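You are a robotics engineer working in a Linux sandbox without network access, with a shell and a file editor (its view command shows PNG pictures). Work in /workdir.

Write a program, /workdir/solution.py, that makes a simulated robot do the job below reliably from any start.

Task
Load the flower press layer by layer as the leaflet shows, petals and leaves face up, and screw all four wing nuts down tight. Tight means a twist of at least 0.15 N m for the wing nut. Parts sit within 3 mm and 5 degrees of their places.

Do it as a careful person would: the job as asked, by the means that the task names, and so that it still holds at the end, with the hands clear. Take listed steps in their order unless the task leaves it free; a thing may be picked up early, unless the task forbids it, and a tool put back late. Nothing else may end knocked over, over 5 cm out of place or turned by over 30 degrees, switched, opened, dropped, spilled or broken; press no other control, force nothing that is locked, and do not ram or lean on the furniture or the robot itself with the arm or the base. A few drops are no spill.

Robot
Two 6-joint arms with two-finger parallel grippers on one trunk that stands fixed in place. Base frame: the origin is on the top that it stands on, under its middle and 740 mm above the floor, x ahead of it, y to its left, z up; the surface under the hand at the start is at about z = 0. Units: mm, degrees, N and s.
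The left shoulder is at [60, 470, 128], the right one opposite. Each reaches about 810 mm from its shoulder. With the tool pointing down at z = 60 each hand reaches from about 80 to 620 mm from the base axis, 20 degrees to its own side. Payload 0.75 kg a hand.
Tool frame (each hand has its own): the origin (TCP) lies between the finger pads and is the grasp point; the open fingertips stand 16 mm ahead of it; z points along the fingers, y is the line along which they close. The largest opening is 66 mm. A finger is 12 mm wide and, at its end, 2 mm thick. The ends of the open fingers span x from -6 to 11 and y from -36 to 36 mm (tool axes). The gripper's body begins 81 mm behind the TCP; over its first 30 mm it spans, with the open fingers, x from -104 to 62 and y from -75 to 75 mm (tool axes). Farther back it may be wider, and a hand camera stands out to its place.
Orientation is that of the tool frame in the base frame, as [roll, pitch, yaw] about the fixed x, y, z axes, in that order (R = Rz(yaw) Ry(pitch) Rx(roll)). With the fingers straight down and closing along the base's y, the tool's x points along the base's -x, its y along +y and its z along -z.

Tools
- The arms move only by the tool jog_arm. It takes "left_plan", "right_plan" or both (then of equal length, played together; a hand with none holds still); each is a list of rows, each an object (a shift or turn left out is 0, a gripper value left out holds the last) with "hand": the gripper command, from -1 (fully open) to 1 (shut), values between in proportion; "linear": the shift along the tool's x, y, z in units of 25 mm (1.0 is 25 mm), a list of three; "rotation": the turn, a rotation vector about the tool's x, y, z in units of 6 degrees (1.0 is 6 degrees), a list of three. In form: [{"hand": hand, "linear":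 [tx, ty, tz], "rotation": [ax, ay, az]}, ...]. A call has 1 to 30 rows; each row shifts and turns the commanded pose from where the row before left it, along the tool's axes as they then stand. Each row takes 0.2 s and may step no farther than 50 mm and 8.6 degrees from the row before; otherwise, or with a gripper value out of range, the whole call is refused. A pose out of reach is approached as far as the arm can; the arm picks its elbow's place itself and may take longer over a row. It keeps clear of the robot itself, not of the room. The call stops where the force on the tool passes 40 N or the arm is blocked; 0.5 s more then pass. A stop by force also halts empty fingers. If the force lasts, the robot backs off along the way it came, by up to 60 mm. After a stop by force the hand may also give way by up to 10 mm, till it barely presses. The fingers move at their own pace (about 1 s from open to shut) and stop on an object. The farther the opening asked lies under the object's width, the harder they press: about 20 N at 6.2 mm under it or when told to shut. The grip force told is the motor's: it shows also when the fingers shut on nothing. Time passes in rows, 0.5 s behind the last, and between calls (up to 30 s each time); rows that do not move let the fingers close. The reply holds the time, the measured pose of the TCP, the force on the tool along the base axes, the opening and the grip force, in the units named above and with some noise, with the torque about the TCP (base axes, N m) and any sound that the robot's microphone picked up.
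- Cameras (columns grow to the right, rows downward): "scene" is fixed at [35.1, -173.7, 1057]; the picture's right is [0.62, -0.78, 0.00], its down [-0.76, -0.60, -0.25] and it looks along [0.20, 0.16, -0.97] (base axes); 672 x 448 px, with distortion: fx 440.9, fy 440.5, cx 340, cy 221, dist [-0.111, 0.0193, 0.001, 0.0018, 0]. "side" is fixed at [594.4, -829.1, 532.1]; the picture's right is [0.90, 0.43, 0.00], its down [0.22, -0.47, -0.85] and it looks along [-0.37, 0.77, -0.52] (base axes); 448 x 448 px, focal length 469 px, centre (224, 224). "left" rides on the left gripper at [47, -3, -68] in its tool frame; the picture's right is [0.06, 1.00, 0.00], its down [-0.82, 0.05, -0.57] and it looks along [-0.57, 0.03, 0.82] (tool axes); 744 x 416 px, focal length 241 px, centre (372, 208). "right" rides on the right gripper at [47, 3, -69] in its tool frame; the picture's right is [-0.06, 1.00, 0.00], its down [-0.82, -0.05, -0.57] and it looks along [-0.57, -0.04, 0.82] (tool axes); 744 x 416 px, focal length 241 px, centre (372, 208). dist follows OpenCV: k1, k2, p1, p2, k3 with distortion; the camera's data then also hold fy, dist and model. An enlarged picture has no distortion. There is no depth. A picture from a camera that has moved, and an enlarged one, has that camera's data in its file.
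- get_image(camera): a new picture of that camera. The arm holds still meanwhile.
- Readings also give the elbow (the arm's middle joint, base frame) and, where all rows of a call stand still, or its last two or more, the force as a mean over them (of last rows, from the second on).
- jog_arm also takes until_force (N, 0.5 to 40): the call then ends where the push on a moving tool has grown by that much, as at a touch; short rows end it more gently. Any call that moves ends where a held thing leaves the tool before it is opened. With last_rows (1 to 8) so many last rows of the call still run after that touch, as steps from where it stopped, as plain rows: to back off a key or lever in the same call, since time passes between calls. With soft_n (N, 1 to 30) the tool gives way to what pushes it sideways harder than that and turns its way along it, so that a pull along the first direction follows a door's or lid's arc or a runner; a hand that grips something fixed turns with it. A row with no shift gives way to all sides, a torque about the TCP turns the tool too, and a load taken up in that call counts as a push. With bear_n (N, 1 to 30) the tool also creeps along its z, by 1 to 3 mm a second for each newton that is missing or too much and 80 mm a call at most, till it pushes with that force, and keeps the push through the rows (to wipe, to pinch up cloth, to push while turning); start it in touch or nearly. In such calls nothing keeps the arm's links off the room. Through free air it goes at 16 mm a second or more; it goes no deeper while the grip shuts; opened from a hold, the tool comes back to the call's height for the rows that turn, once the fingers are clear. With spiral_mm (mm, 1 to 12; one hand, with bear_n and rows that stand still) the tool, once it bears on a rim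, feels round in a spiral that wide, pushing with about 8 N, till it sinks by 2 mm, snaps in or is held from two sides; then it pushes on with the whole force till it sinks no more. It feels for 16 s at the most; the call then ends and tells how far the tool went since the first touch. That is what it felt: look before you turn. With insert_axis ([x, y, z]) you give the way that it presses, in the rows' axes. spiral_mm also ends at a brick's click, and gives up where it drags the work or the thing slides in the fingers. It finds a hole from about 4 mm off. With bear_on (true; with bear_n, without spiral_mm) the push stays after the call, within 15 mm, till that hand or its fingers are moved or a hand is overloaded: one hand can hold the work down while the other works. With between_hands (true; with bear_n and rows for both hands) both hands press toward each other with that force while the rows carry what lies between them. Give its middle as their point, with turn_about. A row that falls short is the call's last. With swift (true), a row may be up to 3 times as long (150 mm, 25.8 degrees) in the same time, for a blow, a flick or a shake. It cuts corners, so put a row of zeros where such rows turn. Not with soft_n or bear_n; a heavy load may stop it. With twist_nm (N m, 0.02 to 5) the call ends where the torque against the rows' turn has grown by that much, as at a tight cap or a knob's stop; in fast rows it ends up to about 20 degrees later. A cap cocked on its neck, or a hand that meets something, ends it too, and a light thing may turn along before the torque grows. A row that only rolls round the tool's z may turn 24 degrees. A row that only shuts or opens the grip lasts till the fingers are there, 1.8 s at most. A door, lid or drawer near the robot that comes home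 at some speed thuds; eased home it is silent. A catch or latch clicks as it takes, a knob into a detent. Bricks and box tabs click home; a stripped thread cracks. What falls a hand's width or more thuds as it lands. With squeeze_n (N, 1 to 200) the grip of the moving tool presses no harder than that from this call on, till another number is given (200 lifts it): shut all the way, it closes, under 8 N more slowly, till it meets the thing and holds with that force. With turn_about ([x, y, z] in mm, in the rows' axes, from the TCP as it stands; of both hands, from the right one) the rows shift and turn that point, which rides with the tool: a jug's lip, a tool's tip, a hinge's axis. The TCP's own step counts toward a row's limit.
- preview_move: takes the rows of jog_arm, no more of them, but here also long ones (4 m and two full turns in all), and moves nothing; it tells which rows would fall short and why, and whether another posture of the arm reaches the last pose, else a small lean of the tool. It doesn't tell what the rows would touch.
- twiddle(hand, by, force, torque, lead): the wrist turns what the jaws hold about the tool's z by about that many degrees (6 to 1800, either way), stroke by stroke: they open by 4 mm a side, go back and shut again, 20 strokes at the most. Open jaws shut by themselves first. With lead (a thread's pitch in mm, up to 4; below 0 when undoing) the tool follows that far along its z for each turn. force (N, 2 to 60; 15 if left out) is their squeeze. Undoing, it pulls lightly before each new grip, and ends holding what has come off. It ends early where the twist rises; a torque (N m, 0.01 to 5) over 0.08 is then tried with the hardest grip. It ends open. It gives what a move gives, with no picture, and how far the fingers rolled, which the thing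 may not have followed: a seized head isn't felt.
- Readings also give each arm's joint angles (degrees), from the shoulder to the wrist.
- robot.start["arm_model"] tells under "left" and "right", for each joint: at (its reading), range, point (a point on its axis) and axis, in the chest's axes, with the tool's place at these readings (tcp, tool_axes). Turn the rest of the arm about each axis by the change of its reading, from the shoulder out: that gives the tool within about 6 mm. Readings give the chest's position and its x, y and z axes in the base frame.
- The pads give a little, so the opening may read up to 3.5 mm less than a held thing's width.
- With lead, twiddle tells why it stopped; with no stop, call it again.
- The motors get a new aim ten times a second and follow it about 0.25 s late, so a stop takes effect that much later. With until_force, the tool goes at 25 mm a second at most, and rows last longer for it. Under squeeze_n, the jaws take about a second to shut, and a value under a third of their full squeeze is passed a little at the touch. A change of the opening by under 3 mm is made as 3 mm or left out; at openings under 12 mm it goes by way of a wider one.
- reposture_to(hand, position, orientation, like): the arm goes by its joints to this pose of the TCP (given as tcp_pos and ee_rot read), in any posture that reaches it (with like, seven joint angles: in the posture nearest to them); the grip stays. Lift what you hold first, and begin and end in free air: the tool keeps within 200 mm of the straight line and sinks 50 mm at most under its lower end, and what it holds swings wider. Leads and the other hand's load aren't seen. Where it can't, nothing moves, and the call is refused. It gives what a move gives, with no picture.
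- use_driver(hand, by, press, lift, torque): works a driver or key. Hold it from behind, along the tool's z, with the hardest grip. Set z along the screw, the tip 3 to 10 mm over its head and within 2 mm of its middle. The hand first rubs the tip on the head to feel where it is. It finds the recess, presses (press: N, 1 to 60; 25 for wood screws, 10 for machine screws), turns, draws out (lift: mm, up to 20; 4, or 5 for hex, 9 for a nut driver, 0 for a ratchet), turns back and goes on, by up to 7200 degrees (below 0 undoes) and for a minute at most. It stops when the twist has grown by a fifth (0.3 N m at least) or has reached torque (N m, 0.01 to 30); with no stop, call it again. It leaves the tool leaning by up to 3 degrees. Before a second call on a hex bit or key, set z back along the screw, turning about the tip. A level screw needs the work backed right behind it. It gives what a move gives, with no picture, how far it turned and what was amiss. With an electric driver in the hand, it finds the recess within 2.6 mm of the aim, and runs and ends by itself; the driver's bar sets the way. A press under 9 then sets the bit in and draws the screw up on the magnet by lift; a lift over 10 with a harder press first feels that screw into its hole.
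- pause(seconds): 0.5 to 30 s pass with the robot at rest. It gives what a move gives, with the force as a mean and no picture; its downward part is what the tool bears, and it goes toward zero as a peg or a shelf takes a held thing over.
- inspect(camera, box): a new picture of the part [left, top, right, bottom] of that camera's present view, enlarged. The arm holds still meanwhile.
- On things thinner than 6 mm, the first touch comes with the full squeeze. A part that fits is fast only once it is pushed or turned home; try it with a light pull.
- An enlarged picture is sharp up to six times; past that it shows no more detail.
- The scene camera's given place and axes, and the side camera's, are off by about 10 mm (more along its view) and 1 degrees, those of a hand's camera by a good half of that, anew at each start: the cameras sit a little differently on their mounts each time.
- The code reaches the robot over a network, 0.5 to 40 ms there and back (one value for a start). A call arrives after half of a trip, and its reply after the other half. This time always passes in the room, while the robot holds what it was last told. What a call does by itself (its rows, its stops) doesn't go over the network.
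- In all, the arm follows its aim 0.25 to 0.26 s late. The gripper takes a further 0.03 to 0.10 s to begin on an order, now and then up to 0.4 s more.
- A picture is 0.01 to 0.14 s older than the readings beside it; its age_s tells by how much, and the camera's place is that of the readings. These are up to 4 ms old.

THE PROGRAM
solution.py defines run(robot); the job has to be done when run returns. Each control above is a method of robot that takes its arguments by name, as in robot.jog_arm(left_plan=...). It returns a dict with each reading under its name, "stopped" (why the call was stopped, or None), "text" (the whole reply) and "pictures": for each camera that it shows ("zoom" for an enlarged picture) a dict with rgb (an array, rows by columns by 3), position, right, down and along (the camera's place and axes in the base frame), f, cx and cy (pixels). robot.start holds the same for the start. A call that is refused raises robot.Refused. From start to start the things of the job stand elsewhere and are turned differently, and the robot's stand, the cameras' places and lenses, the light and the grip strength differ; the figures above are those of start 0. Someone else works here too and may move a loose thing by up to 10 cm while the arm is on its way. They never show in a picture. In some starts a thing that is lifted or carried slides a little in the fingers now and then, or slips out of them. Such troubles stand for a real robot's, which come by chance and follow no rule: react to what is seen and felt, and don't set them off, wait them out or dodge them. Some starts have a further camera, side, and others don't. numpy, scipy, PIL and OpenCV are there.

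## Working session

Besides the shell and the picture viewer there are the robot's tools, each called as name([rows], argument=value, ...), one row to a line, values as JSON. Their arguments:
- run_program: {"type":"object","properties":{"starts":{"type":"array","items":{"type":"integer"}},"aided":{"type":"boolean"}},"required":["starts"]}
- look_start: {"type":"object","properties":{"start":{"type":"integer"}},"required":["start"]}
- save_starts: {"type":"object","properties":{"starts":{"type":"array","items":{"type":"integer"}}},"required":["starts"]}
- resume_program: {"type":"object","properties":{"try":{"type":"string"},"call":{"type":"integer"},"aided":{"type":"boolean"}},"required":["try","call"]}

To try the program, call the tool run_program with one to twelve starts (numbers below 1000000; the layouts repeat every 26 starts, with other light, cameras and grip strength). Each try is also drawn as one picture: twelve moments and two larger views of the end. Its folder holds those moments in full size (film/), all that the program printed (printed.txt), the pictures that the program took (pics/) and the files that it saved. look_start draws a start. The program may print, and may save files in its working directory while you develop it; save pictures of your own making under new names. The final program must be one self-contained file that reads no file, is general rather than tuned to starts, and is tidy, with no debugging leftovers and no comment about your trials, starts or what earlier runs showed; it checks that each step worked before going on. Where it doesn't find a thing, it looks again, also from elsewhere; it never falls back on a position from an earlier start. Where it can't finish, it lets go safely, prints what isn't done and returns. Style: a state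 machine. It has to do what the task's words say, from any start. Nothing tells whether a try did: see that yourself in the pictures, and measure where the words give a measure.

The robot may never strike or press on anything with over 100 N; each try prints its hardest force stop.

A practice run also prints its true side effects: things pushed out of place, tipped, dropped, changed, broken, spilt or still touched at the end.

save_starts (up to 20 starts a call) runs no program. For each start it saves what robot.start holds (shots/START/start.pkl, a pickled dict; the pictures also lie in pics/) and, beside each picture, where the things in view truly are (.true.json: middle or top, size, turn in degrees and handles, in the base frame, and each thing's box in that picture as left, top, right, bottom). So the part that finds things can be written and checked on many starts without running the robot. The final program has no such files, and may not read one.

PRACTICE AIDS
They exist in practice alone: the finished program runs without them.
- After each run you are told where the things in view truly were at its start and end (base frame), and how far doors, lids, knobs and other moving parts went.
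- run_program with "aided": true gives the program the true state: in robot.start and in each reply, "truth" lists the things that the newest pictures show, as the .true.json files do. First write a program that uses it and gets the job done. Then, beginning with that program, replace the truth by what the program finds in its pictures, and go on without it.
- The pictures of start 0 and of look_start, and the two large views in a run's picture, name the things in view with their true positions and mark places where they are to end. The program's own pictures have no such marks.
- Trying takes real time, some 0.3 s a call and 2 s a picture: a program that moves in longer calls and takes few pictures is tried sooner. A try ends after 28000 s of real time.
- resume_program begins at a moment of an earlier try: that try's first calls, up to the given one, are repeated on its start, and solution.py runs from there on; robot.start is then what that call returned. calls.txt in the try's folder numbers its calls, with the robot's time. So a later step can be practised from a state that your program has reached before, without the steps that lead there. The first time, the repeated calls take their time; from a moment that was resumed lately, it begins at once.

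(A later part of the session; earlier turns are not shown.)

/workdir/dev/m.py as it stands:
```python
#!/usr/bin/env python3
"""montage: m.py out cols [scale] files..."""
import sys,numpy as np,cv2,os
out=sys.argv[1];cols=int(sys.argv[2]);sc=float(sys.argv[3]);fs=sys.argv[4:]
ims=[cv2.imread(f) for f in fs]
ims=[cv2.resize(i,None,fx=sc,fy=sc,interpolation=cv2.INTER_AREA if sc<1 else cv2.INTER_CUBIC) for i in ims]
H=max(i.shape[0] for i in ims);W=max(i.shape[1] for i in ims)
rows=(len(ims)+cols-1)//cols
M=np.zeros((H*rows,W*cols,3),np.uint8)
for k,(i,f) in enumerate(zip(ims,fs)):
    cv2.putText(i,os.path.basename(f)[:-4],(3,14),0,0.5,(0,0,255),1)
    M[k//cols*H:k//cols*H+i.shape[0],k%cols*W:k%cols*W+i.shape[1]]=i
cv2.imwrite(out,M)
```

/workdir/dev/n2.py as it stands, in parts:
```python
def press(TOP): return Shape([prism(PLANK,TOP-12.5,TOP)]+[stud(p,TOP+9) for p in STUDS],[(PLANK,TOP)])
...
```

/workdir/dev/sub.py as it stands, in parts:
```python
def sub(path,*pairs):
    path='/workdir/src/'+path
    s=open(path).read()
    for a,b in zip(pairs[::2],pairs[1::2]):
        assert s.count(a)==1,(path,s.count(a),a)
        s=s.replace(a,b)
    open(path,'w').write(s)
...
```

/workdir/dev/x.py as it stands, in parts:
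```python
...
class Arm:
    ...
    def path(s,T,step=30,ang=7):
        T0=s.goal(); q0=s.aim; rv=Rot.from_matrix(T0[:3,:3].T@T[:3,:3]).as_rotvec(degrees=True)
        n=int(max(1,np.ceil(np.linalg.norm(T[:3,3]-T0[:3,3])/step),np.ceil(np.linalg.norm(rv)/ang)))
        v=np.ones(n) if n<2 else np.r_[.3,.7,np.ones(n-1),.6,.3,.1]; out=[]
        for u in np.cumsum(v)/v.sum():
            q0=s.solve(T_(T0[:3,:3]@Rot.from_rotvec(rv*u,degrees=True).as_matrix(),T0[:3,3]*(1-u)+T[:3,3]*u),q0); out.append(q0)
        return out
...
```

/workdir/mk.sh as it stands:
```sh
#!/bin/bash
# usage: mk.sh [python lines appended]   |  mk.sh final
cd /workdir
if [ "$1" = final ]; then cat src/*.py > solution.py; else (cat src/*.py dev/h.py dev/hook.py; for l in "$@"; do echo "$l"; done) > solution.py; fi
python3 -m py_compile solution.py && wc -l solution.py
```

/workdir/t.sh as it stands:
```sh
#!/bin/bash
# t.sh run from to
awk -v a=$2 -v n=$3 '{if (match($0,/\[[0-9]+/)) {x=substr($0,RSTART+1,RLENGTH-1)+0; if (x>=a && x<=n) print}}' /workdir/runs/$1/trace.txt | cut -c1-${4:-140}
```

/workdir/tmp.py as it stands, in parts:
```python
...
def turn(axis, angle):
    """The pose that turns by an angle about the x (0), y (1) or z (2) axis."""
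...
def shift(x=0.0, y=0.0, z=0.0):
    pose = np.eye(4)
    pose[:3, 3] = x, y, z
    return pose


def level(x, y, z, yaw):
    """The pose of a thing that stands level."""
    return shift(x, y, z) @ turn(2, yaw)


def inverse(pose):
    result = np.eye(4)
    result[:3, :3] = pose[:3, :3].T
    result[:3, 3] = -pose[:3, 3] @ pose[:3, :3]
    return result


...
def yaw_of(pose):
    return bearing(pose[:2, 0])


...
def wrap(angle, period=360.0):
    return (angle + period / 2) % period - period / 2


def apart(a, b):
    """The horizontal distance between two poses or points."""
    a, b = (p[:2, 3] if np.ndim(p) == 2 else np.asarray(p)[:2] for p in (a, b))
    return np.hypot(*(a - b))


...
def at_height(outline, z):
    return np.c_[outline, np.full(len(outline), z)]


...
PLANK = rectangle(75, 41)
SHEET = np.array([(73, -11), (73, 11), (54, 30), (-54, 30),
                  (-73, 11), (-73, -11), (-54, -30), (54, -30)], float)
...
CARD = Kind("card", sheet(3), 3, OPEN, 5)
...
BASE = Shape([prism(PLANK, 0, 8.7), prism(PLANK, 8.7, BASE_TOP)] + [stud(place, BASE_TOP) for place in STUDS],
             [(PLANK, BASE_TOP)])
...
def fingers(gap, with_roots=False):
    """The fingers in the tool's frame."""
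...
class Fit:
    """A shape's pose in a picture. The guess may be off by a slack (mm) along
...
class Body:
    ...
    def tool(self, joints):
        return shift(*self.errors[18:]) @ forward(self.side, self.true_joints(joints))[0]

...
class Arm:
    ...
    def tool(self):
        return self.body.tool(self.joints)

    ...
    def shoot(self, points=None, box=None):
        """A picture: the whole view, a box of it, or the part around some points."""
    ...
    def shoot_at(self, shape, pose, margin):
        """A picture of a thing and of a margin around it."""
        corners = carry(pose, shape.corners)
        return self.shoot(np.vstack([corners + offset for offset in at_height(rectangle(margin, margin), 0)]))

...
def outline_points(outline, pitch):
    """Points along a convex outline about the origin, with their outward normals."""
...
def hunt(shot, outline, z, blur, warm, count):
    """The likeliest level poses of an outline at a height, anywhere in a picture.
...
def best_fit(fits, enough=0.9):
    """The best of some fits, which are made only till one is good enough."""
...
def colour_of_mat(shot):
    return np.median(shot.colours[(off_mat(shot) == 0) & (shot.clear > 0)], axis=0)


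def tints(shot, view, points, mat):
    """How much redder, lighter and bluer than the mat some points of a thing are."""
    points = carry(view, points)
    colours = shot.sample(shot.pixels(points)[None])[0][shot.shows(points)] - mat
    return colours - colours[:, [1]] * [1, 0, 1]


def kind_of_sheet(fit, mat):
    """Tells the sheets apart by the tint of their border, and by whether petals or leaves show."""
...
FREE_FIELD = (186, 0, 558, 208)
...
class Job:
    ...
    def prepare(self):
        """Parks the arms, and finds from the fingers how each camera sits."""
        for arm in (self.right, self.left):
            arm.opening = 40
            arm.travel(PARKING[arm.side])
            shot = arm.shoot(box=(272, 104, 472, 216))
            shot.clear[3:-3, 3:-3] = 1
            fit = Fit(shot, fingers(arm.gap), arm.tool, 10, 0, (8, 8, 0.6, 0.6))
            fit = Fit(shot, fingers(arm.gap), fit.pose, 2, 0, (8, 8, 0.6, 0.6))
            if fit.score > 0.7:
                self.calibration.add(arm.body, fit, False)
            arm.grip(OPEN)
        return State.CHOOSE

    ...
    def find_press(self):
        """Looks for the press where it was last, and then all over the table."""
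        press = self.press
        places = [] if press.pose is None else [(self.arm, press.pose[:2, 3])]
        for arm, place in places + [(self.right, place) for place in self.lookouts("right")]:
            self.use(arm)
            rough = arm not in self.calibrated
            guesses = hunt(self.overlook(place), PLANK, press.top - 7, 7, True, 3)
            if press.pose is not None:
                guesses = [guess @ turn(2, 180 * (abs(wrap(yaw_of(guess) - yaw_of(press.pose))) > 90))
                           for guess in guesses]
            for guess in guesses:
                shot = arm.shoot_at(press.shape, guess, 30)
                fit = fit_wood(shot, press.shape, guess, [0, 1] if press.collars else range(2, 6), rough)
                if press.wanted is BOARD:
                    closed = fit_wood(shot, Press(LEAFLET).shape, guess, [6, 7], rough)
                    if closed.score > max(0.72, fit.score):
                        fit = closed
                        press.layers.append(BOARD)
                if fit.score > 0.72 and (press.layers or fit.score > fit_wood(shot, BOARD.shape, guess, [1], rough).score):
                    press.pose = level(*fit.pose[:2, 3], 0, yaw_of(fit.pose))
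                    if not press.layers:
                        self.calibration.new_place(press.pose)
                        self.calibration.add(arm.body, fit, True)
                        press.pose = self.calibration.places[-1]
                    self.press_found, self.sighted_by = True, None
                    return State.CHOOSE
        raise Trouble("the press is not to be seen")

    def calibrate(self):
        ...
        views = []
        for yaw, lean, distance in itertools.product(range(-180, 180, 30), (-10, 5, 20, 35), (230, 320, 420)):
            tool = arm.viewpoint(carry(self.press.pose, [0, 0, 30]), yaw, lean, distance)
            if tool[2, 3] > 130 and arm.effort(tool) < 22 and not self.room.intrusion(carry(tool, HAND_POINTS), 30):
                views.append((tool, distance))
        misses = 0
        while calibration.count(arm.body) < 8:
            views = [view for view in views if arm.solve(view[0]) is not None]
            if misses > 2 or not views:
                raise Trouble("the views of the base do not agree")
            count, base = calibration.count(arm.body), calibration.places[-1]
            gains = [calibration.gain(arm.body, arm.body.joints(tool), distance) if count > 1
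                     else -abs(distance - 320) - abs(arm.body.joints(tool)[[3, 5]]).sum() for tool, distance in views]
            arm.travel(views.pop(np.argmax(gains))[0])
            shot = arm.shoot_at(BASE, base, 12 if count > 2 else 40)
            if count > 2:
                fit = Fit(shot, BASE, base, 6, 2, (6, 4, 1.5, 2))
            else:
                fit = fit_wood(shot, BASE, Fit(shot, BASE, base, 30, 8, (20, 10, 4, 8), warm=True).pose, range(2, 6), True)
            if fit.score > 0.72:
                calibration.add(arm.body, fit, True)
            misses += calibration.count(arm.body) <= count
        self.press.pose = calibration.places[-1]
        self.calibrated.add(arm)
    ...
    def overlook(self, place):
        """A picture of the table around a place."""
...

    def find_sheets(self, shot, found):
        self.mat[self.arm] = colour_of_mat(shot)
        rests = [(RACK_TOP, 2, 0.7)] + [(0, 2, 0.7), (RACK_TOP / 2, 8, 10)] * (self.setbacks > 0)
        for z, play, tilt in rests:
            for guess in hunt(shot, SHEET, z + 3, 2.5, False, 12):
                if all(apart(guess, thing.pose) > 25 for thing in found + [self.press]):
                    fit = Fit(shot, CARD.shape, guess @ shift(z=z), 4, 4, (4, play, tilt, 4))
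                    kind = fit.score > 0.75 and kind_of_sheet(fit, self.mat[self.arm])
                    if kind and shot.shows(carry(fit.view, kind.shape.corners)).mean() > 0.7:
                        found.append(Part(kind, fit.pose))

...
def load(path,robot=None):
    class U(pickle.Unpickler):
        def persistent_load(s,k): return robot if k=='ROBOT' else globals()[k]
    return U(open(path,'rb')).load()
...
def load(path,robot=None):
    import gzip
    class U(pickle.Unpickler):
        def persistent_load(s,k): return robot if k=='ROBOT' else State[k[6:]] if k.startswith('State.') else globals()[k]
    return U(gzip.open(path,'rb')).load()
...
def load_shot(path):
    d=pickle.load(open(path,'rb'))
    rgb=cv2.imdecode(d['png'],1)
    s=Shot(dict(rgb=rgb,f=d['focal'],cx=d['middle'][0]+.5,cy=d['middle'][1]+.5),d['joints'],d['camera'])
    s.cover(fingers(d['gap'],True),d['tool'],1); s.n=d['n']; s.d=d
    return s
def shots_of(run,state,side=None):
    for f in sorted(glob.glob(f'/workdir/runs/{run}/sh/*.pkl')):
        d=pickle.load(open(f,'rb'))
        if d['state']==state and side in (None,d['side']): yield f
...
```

```bash
cd /workdir; ls runs/051_start10/film | head -20; python3 dev/m.py v/a.jpg 2 1 $(ls runs/051_start10/film/* | tail -2) shots/3/pics/*scene.png shots/8/pics/*scene.png; cat dev/room.py
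```

```text
00_0s.png
01_27s.png
02_70s.png
03_94s.png
04_121s.png
05_151s.png
06_215s.png
07_266s.png
08_331s.png
09_408s.png
10_533s.png
11_642s.png
def room_img(job,pts=None,scale=1.5):
    r=job.room; h=r.tight
    im=cv2.applyColorMap(np.clip(h*2.5,0,255).astype(np.uint8),cv2.COLORMAP_VIRIDIS)
    if pts is not None:
        for p in pts:
            c=r.cells(p); bad=r.at(r.snug,p[None])[0]+4>p[2]
            if bad or np.random.rand()<.3: im[c[0],c[1]]=(0,0,255) if bad else (255,255,255)
    im=im[20:320,100:580][::-1,::-1]
    return cv2.resize(im,None,fx=scale,fy=scale,interpolation=cv2.INTER_NEAREST)
def terms(arm,tool,gap=OPEN,floor=0):
    j=arm.solve(tool)
    if j is None: return 'unreachable %s'%(arm.body.joints(tool))
    return 'strain %.0f intr %.1f crowd %d joints %s'%(strain(j),arm.room.intrusion(carry(tool,HAND_POINTS),4),arm.room.crowding(carry(tool,finger_points(gap)),floor),np.rint(j))
def st(run,n): 
    job=load(glob.glob(f'/workdir/runs/{run}/st/{n:04d}_*')[0]); job.mind(); return job
def last_before(run,n,name):
    return max(int(os.path.basename(f)[:4]) for f in glob.glob(f'/workdir/runs/{run}/st/*_{name}.pkl') if int(os.path.basename(f)[:4])<=n)
```

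View /workdir/v/a.jpg

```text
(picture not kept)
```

```bash
cd /workdir; ./t.sh 051_start10 280 330 260; ls runs/051_start10/st | sed -n 1,40p | tr '\n' ' '
```

```text
    [280] pick green_blotter s=0.99 n=444 (422.6 368.0 16.0 y174.8 t0.2) 
[283 485s]    creep 3 calls, miss [-0.14 -0.13 -0.19]
    [287] check_load green_blotter s=0.99 n=357 (419.3 369.3 24.6 y174.6 t1.4) 
[289 496s] !! TROUBLE stopped in row 18 (left hand): the held thing left the tool; the commanded pose is now the measured one
[289 496s] == RECOVER left L3 C0 N0 (186.7 -62.9 -0.2 y60.7 t0.0)
[290 497s] == FIND_PRESS left L3 C0 N0 (186.7 -62.9 -0.2 y60.7 t0.0)
    [294] find_press press s=0.97 n=570 (187.2 -62.3 0.6 y60.7 t0.2) 
[294 504s] == SURVEY left L3 C0 N0 (187.2 -62.3 0.0 y60.7 t0.0)
    [296] find_sheets card s=0.99 n=297 (144.6 37.2 2.6 y67.2 t2.6) 
    [298] find_sheets card s=0.99 n=286 (144.8 37.2 2.8 y67.1 t2.6) 
    [300] find_sheets card s=0.91 n=197 (389.9 100.2 17.6 y174.7 t0.2) 
    [302] find_sheets card s=0.58 n=176 (575.5 26.7 15.7 y71.6 t0.0) 
    [304] find_sheets card s=0.53 n=290 (404.1 216.0 -0.7 y173.7 t0.1) 
    [306] find_sheets card s=0.48 n=223 (423.7 376.3 -2.9 y173.4 t0.8) 
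    [308] find_sheets card s=0.98 n=246 (247.1 389.4 17.4 y171.9 t0.1) 
    [310] find_sheets card s=0.99 n=290 (247.2 389.6 16.2 y171.8 t0.1) 
[310 537s] parts card(237.6 299.8 16.1 y174.8 t0.1) white blotter(389.9 100.2 17.6 y174.7 t0.2) pad(414.5 279.8 15.9 y173.0 t0.1) card(247.2 389.6 16.2 y171.8 t0.1)
[310 537s] == SIGHT_PRESS left L3 C0 N0 (187.2 -62.3 0.0 y60.7 t0.0)
    [312] sight_press green_blotter s=0.96 n=454 (185.4 -63.0 29.0 y60.7 t0.3) 
    [313] sight press s=0.91 n=421 (186.8 -62.7 0.1 y60.7 t0.1) 
[313 544s] == LAY_LAYER left L3 C0 N0 (186.9 -62.7 0.1 y60.7 t0.0)
[313 544s] !! TROUBLE no green blotter is to be seen
[313 544s] == RECOVER left L3 C0 N0 (186.9 -62.7 0.1 y60.7 t0.0)
[315 546s] == FIND_PRESS left L3 C0 N0 (186.9 -62.7 0.1 y60.7 t0.0)
    [319] find_press press s=0.96 n=570 (186.7 -62.3 0.3 y60.7 t0.2) 
[319 553s] == SURVEY left L3 C0 N0 (186.7 -62.3 0.0 y60.7 t0.0)
    [321] find_sheets card s=0.98 n=220 (144.7 37.0 -0.1 y66.6 t0.2) 
    [323] find_sheets card s=0.99 n=324 (144.3 37.4 2.9 y67.1 t2.8) 
    [325] find_sheets card s=0.89 n=213 (389.5 100.3 17.3 y174.8 t0.3) 
    [327] find_sheets card s=0.61 n=173 (574.7 22.2 6.2 y83.3 t4.8) 
    [329] find_sheets card s=0.99 n=296 (412.2 279.6 16.1 y173.5 t0.1) 
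0002_PREPARE.pkl 0010_FIND_PRESS.pkl 0013_CALIBRATE.pkl 0029_SURVEY.pkl 0053_MOVE_PRESS.pkl 0070_FIND_PRESS.pkl 0074_MOVE_PRESS.pkl 0090_FIND_PRESS.pkl 0095_CALIBRATE.pkl 0117_SURVEY.pkl 0142_SURVEY.pkl 0156_SIGHT_PRESS.pkl 0159_LAY_LAYER.pkl 0192_SIGHT_PRESS.pkl 0196_LAY_LAYER.pkl 0233_SIGHT_PRESS.pkl 0237_LAY_LAYER.pkl 0268_SIGHT_PRESS.pkl 0272_LAY_LAYER.pkl 0289_RECOVER.pkl 0290_FIND_PRESS.pkl 0294_SURVEY.pkl 0310_SIGHT_PRESS.pkl 0313_LAY_LAYER.pkl 0313_RECOVER.pkl 0315_FIND_PRESS.pkl 0319_SURVEY.pkl 0335_SIGHT_PRESS.pkl 0338_LAY_LAYER.pkl 0338_RECOVER.pkl 0340_FIND_PRESS.pkl 0344_SURVEY.pkl 0360_SIGHT_PRESS.pkl 0363_LAY_LAYER.pkl 0363_RECOVER.pkl 
```

```bash
cd /workdir; cp -r src /tmp/src_052; python3 - <<'E'
import sys; sys.path.insert(0,'dev')
from sub import *
sub('h_job.py',
'''            fit = Fit(shot, fingers(arm.gap), arm.tool, 10, 0, (8, 8, 0.6, 0.6))
            fit = Fit(shot, fingers(arm.gap), fit.pose, 2, 0, (8, 8, 0.6, 0.6))
''',
'''            shape, doubt = fingers(arm.gap), (8, 8, 0.6, 0.6)
            rough = (Fit(shot, shape, arm.tool @ shift(z=z), 10, 0, doubt) for z in (0, -8, 8))
            fit = best_fit(Fit(shot, shape, fit.pose, 2, 0, doubt) for fit in rough)
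''',
'''            guesses = hunt(self.overlook(place), PLANK, press.top - 7, 7, True, 3)
            if press.pose is not None:
                guesses = [guess @ turn(2, 180 * (abs(wrap(yaw_of(guess) - yaw_of(press.pose))) > 90))
                           for guess in guesses]
            for guess in guesses:
''',
'''            for guess in self.hunt_press(self.overlook(place)):
''',
'''            if misses > 2 or not views:''','''            if misses > 4 or not views:''',
'''            shot = arm.shoot_at(BASE, base, 12 if count > 2 else 40)
''',
'''            if not count:
                base = min(self.hunt_press(arm.shoot(box=FREE_FIELD)), key=lambda guess: apart(guess, base), default=base)
            shot = arm.shoot_at(BASE, base, 12 if count > 2 else 40)
''',
'''    def find_sheets(self, shot, found):
''',
'''    def hunt_press(self, shot):
        """The likeliest poses of the press in a picture, with its ends the way round that they were."""
        before = 0 if self.press.pose is None else yaw_of(self.press.pose)
        return [guess @ turn(2, 180 * (abs(wrap(yaw_of(guess) - before)) > 90))
                for guess in hunt(shot, PLANK, self.press.top - 7, 7, True, 3)]

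    def find_sheets(self, shot, found):
''')
E
./mk.sh; cat > dev/t2.py <<'E'
import collections
for run in sorted(glob.glob('/workdir/runs/051_*')):
    name=os.path.basename(run); out=[]
    for f in shots_of(name,'PREPARE'):
        s=load_shot(f); s.clear[3:-3,3:-3]=1; tool=s.d['tool']; shape=fingers(s.d['gap']); doubt=(8,8,.6,.6)
        rough=(Fit(s,shape,tool@shift(z=z),10,0,doubt) for z in (0,-8,8))
        fit=best_fit(Fit(s,shape,f.pose,2,0,doubt) for f in rough)
        out.append('%.2f %s'%(fit.score,(inverse(tool)@fit.pose)[:3,3]))
    print(name,out)
# tints of the blotter's back
for n in (296,298,321,323):
    s=load_shot(f'/workdir/runs/051_start10/sh/{n:04d}.pkl'); mat=colour_of_mat(s)
    fit=Fit(s,CARD.shape,level(144.6,37.2,2.6,67.2),4,4,(4,8,10,4))
    b=tints(s, fit.view, at_height(outline_points(SHEET * 0.88, 5)[0], 3), mat)
    print(n,fit.score,np.median(b,axis=0),kind_of_sheet(fit,mat))
R=pickle.load(open('/tmp/tints.pkl','rb'))
for nm,v in R.items():
    b=np.array([x[2] for x in v]); print(nm,len(b),'border pct',*[np.percentile(b,p,axis=0) for p in (0,5,50,95,100)])
E
cat solution.py dev/l0.py dev/room.py dev/t2.py > tmp.py && python3 tmp.py
```

```text
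2261 solution.py
051_start0 ['0.99 [2.39 1.9  3.9 ]', '0.99 [ 3.8  -2.59  1.79]']
051_start1 ['0.99 [-3.17  2.39  3.97]', '0.99 [2.07 5.29 2.18]']
051_start10 ['0.99 [-0.64 -1.59  1.4 ]', '0.98 [ 6.29  2.16 -9.09]']
051_start11 ['0.99 [ 3.36  6.2  -3.88]', '0.99 [ 4.72 -2.6  -9.3 ]']
051_start12 ['0.99 [ 3.45  4.38 -0.35]', '0.99 [-0.56 -0.95  3.83]']
051_start15 ['0.99 [ 5.4  -1.51  8.07]', '0.99 [-1.52  0.49  7.2 ]']
051_start22 ['0.98 [-3.69  2.71 -5.21]', '0.99 [ 4.51 -4.68 -3.74]']
051_start25 ['0.99 [-0.11 -1.72 -2.38]', '0.99 [-3.01  7.05  8.77]']
051_start3 ['0.99 [-3.35 -5.15  7.7 ]', '0.99 [-5.27  2.67  9.65]']
051_start4 ['0.99 [ 4.4   4.27 -1.5 ]', '0.99 [ 0.99 -1.92 -1.57]']
051_start6 ['0.98 [  7.15   0.65 -11.84]', '0.99 [ 9.26 -0.65 -3.27]']
051_start9 ['0.99 [ 2.86  2.12 -2.06]', '0.99 [ 6.24 -0.01 -0.16]']
296 0.9872732517274212 [ 0.13  0.22 -0.19] None
298 0.9867593360114137 [ 0.13  0.28 -0.19] None
321 0.9772628416621297 [ 0.13  0.21 -0.19] None
323 0.9890861268963095 [ 0.13  0.24 -0.19] None
card 140 border pct [ 0.38 -0.57 -0.36] [ 0.43 -0.41 -0.35] [ 0.47 -0.19 -0.31] [ 0.5 -0.1 -0.3] [ 0.51 -0.08 -0.3 ]
pink 57 border pct [ 0.17 -0.17  0.06] [ 0.23 -0.1   0.06] [0.48 0.12 0.07] [0.5  0.19 0.09] [0.51 0.2  0.12]
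green 44 border pct [ 0.11  0.09 -0.22] [ 0.12  0.13 -0.2 ] [ 0.13  0.25 -0.18] [ 0.14  0.3  -0.17] [ 0.18  0.3  -0.06]
white 52 border pct [ 0.17  0.01 -0.02] [ 0.24  0.1  -0.01] [0.26 0.31 0.01] [0.28 0.45 0.03] [0.29 0.52 0.12]
pad 50 border pct [ 0.23 -0.67  0.03] [ 0.24 -0.6   0.04] [ 0.25 -0.35  0.06] [ 0.26 -0.31  0.07] [ 0.26 -0.3   0.07]
```

```bash
cd /workdir; ./mk.sh 'STOP_AT=lambda j: j.troubles.total()>9 or j.setbacks>3'; cp -r src /tmp/src_053
```

```text
2262 solution.py
```

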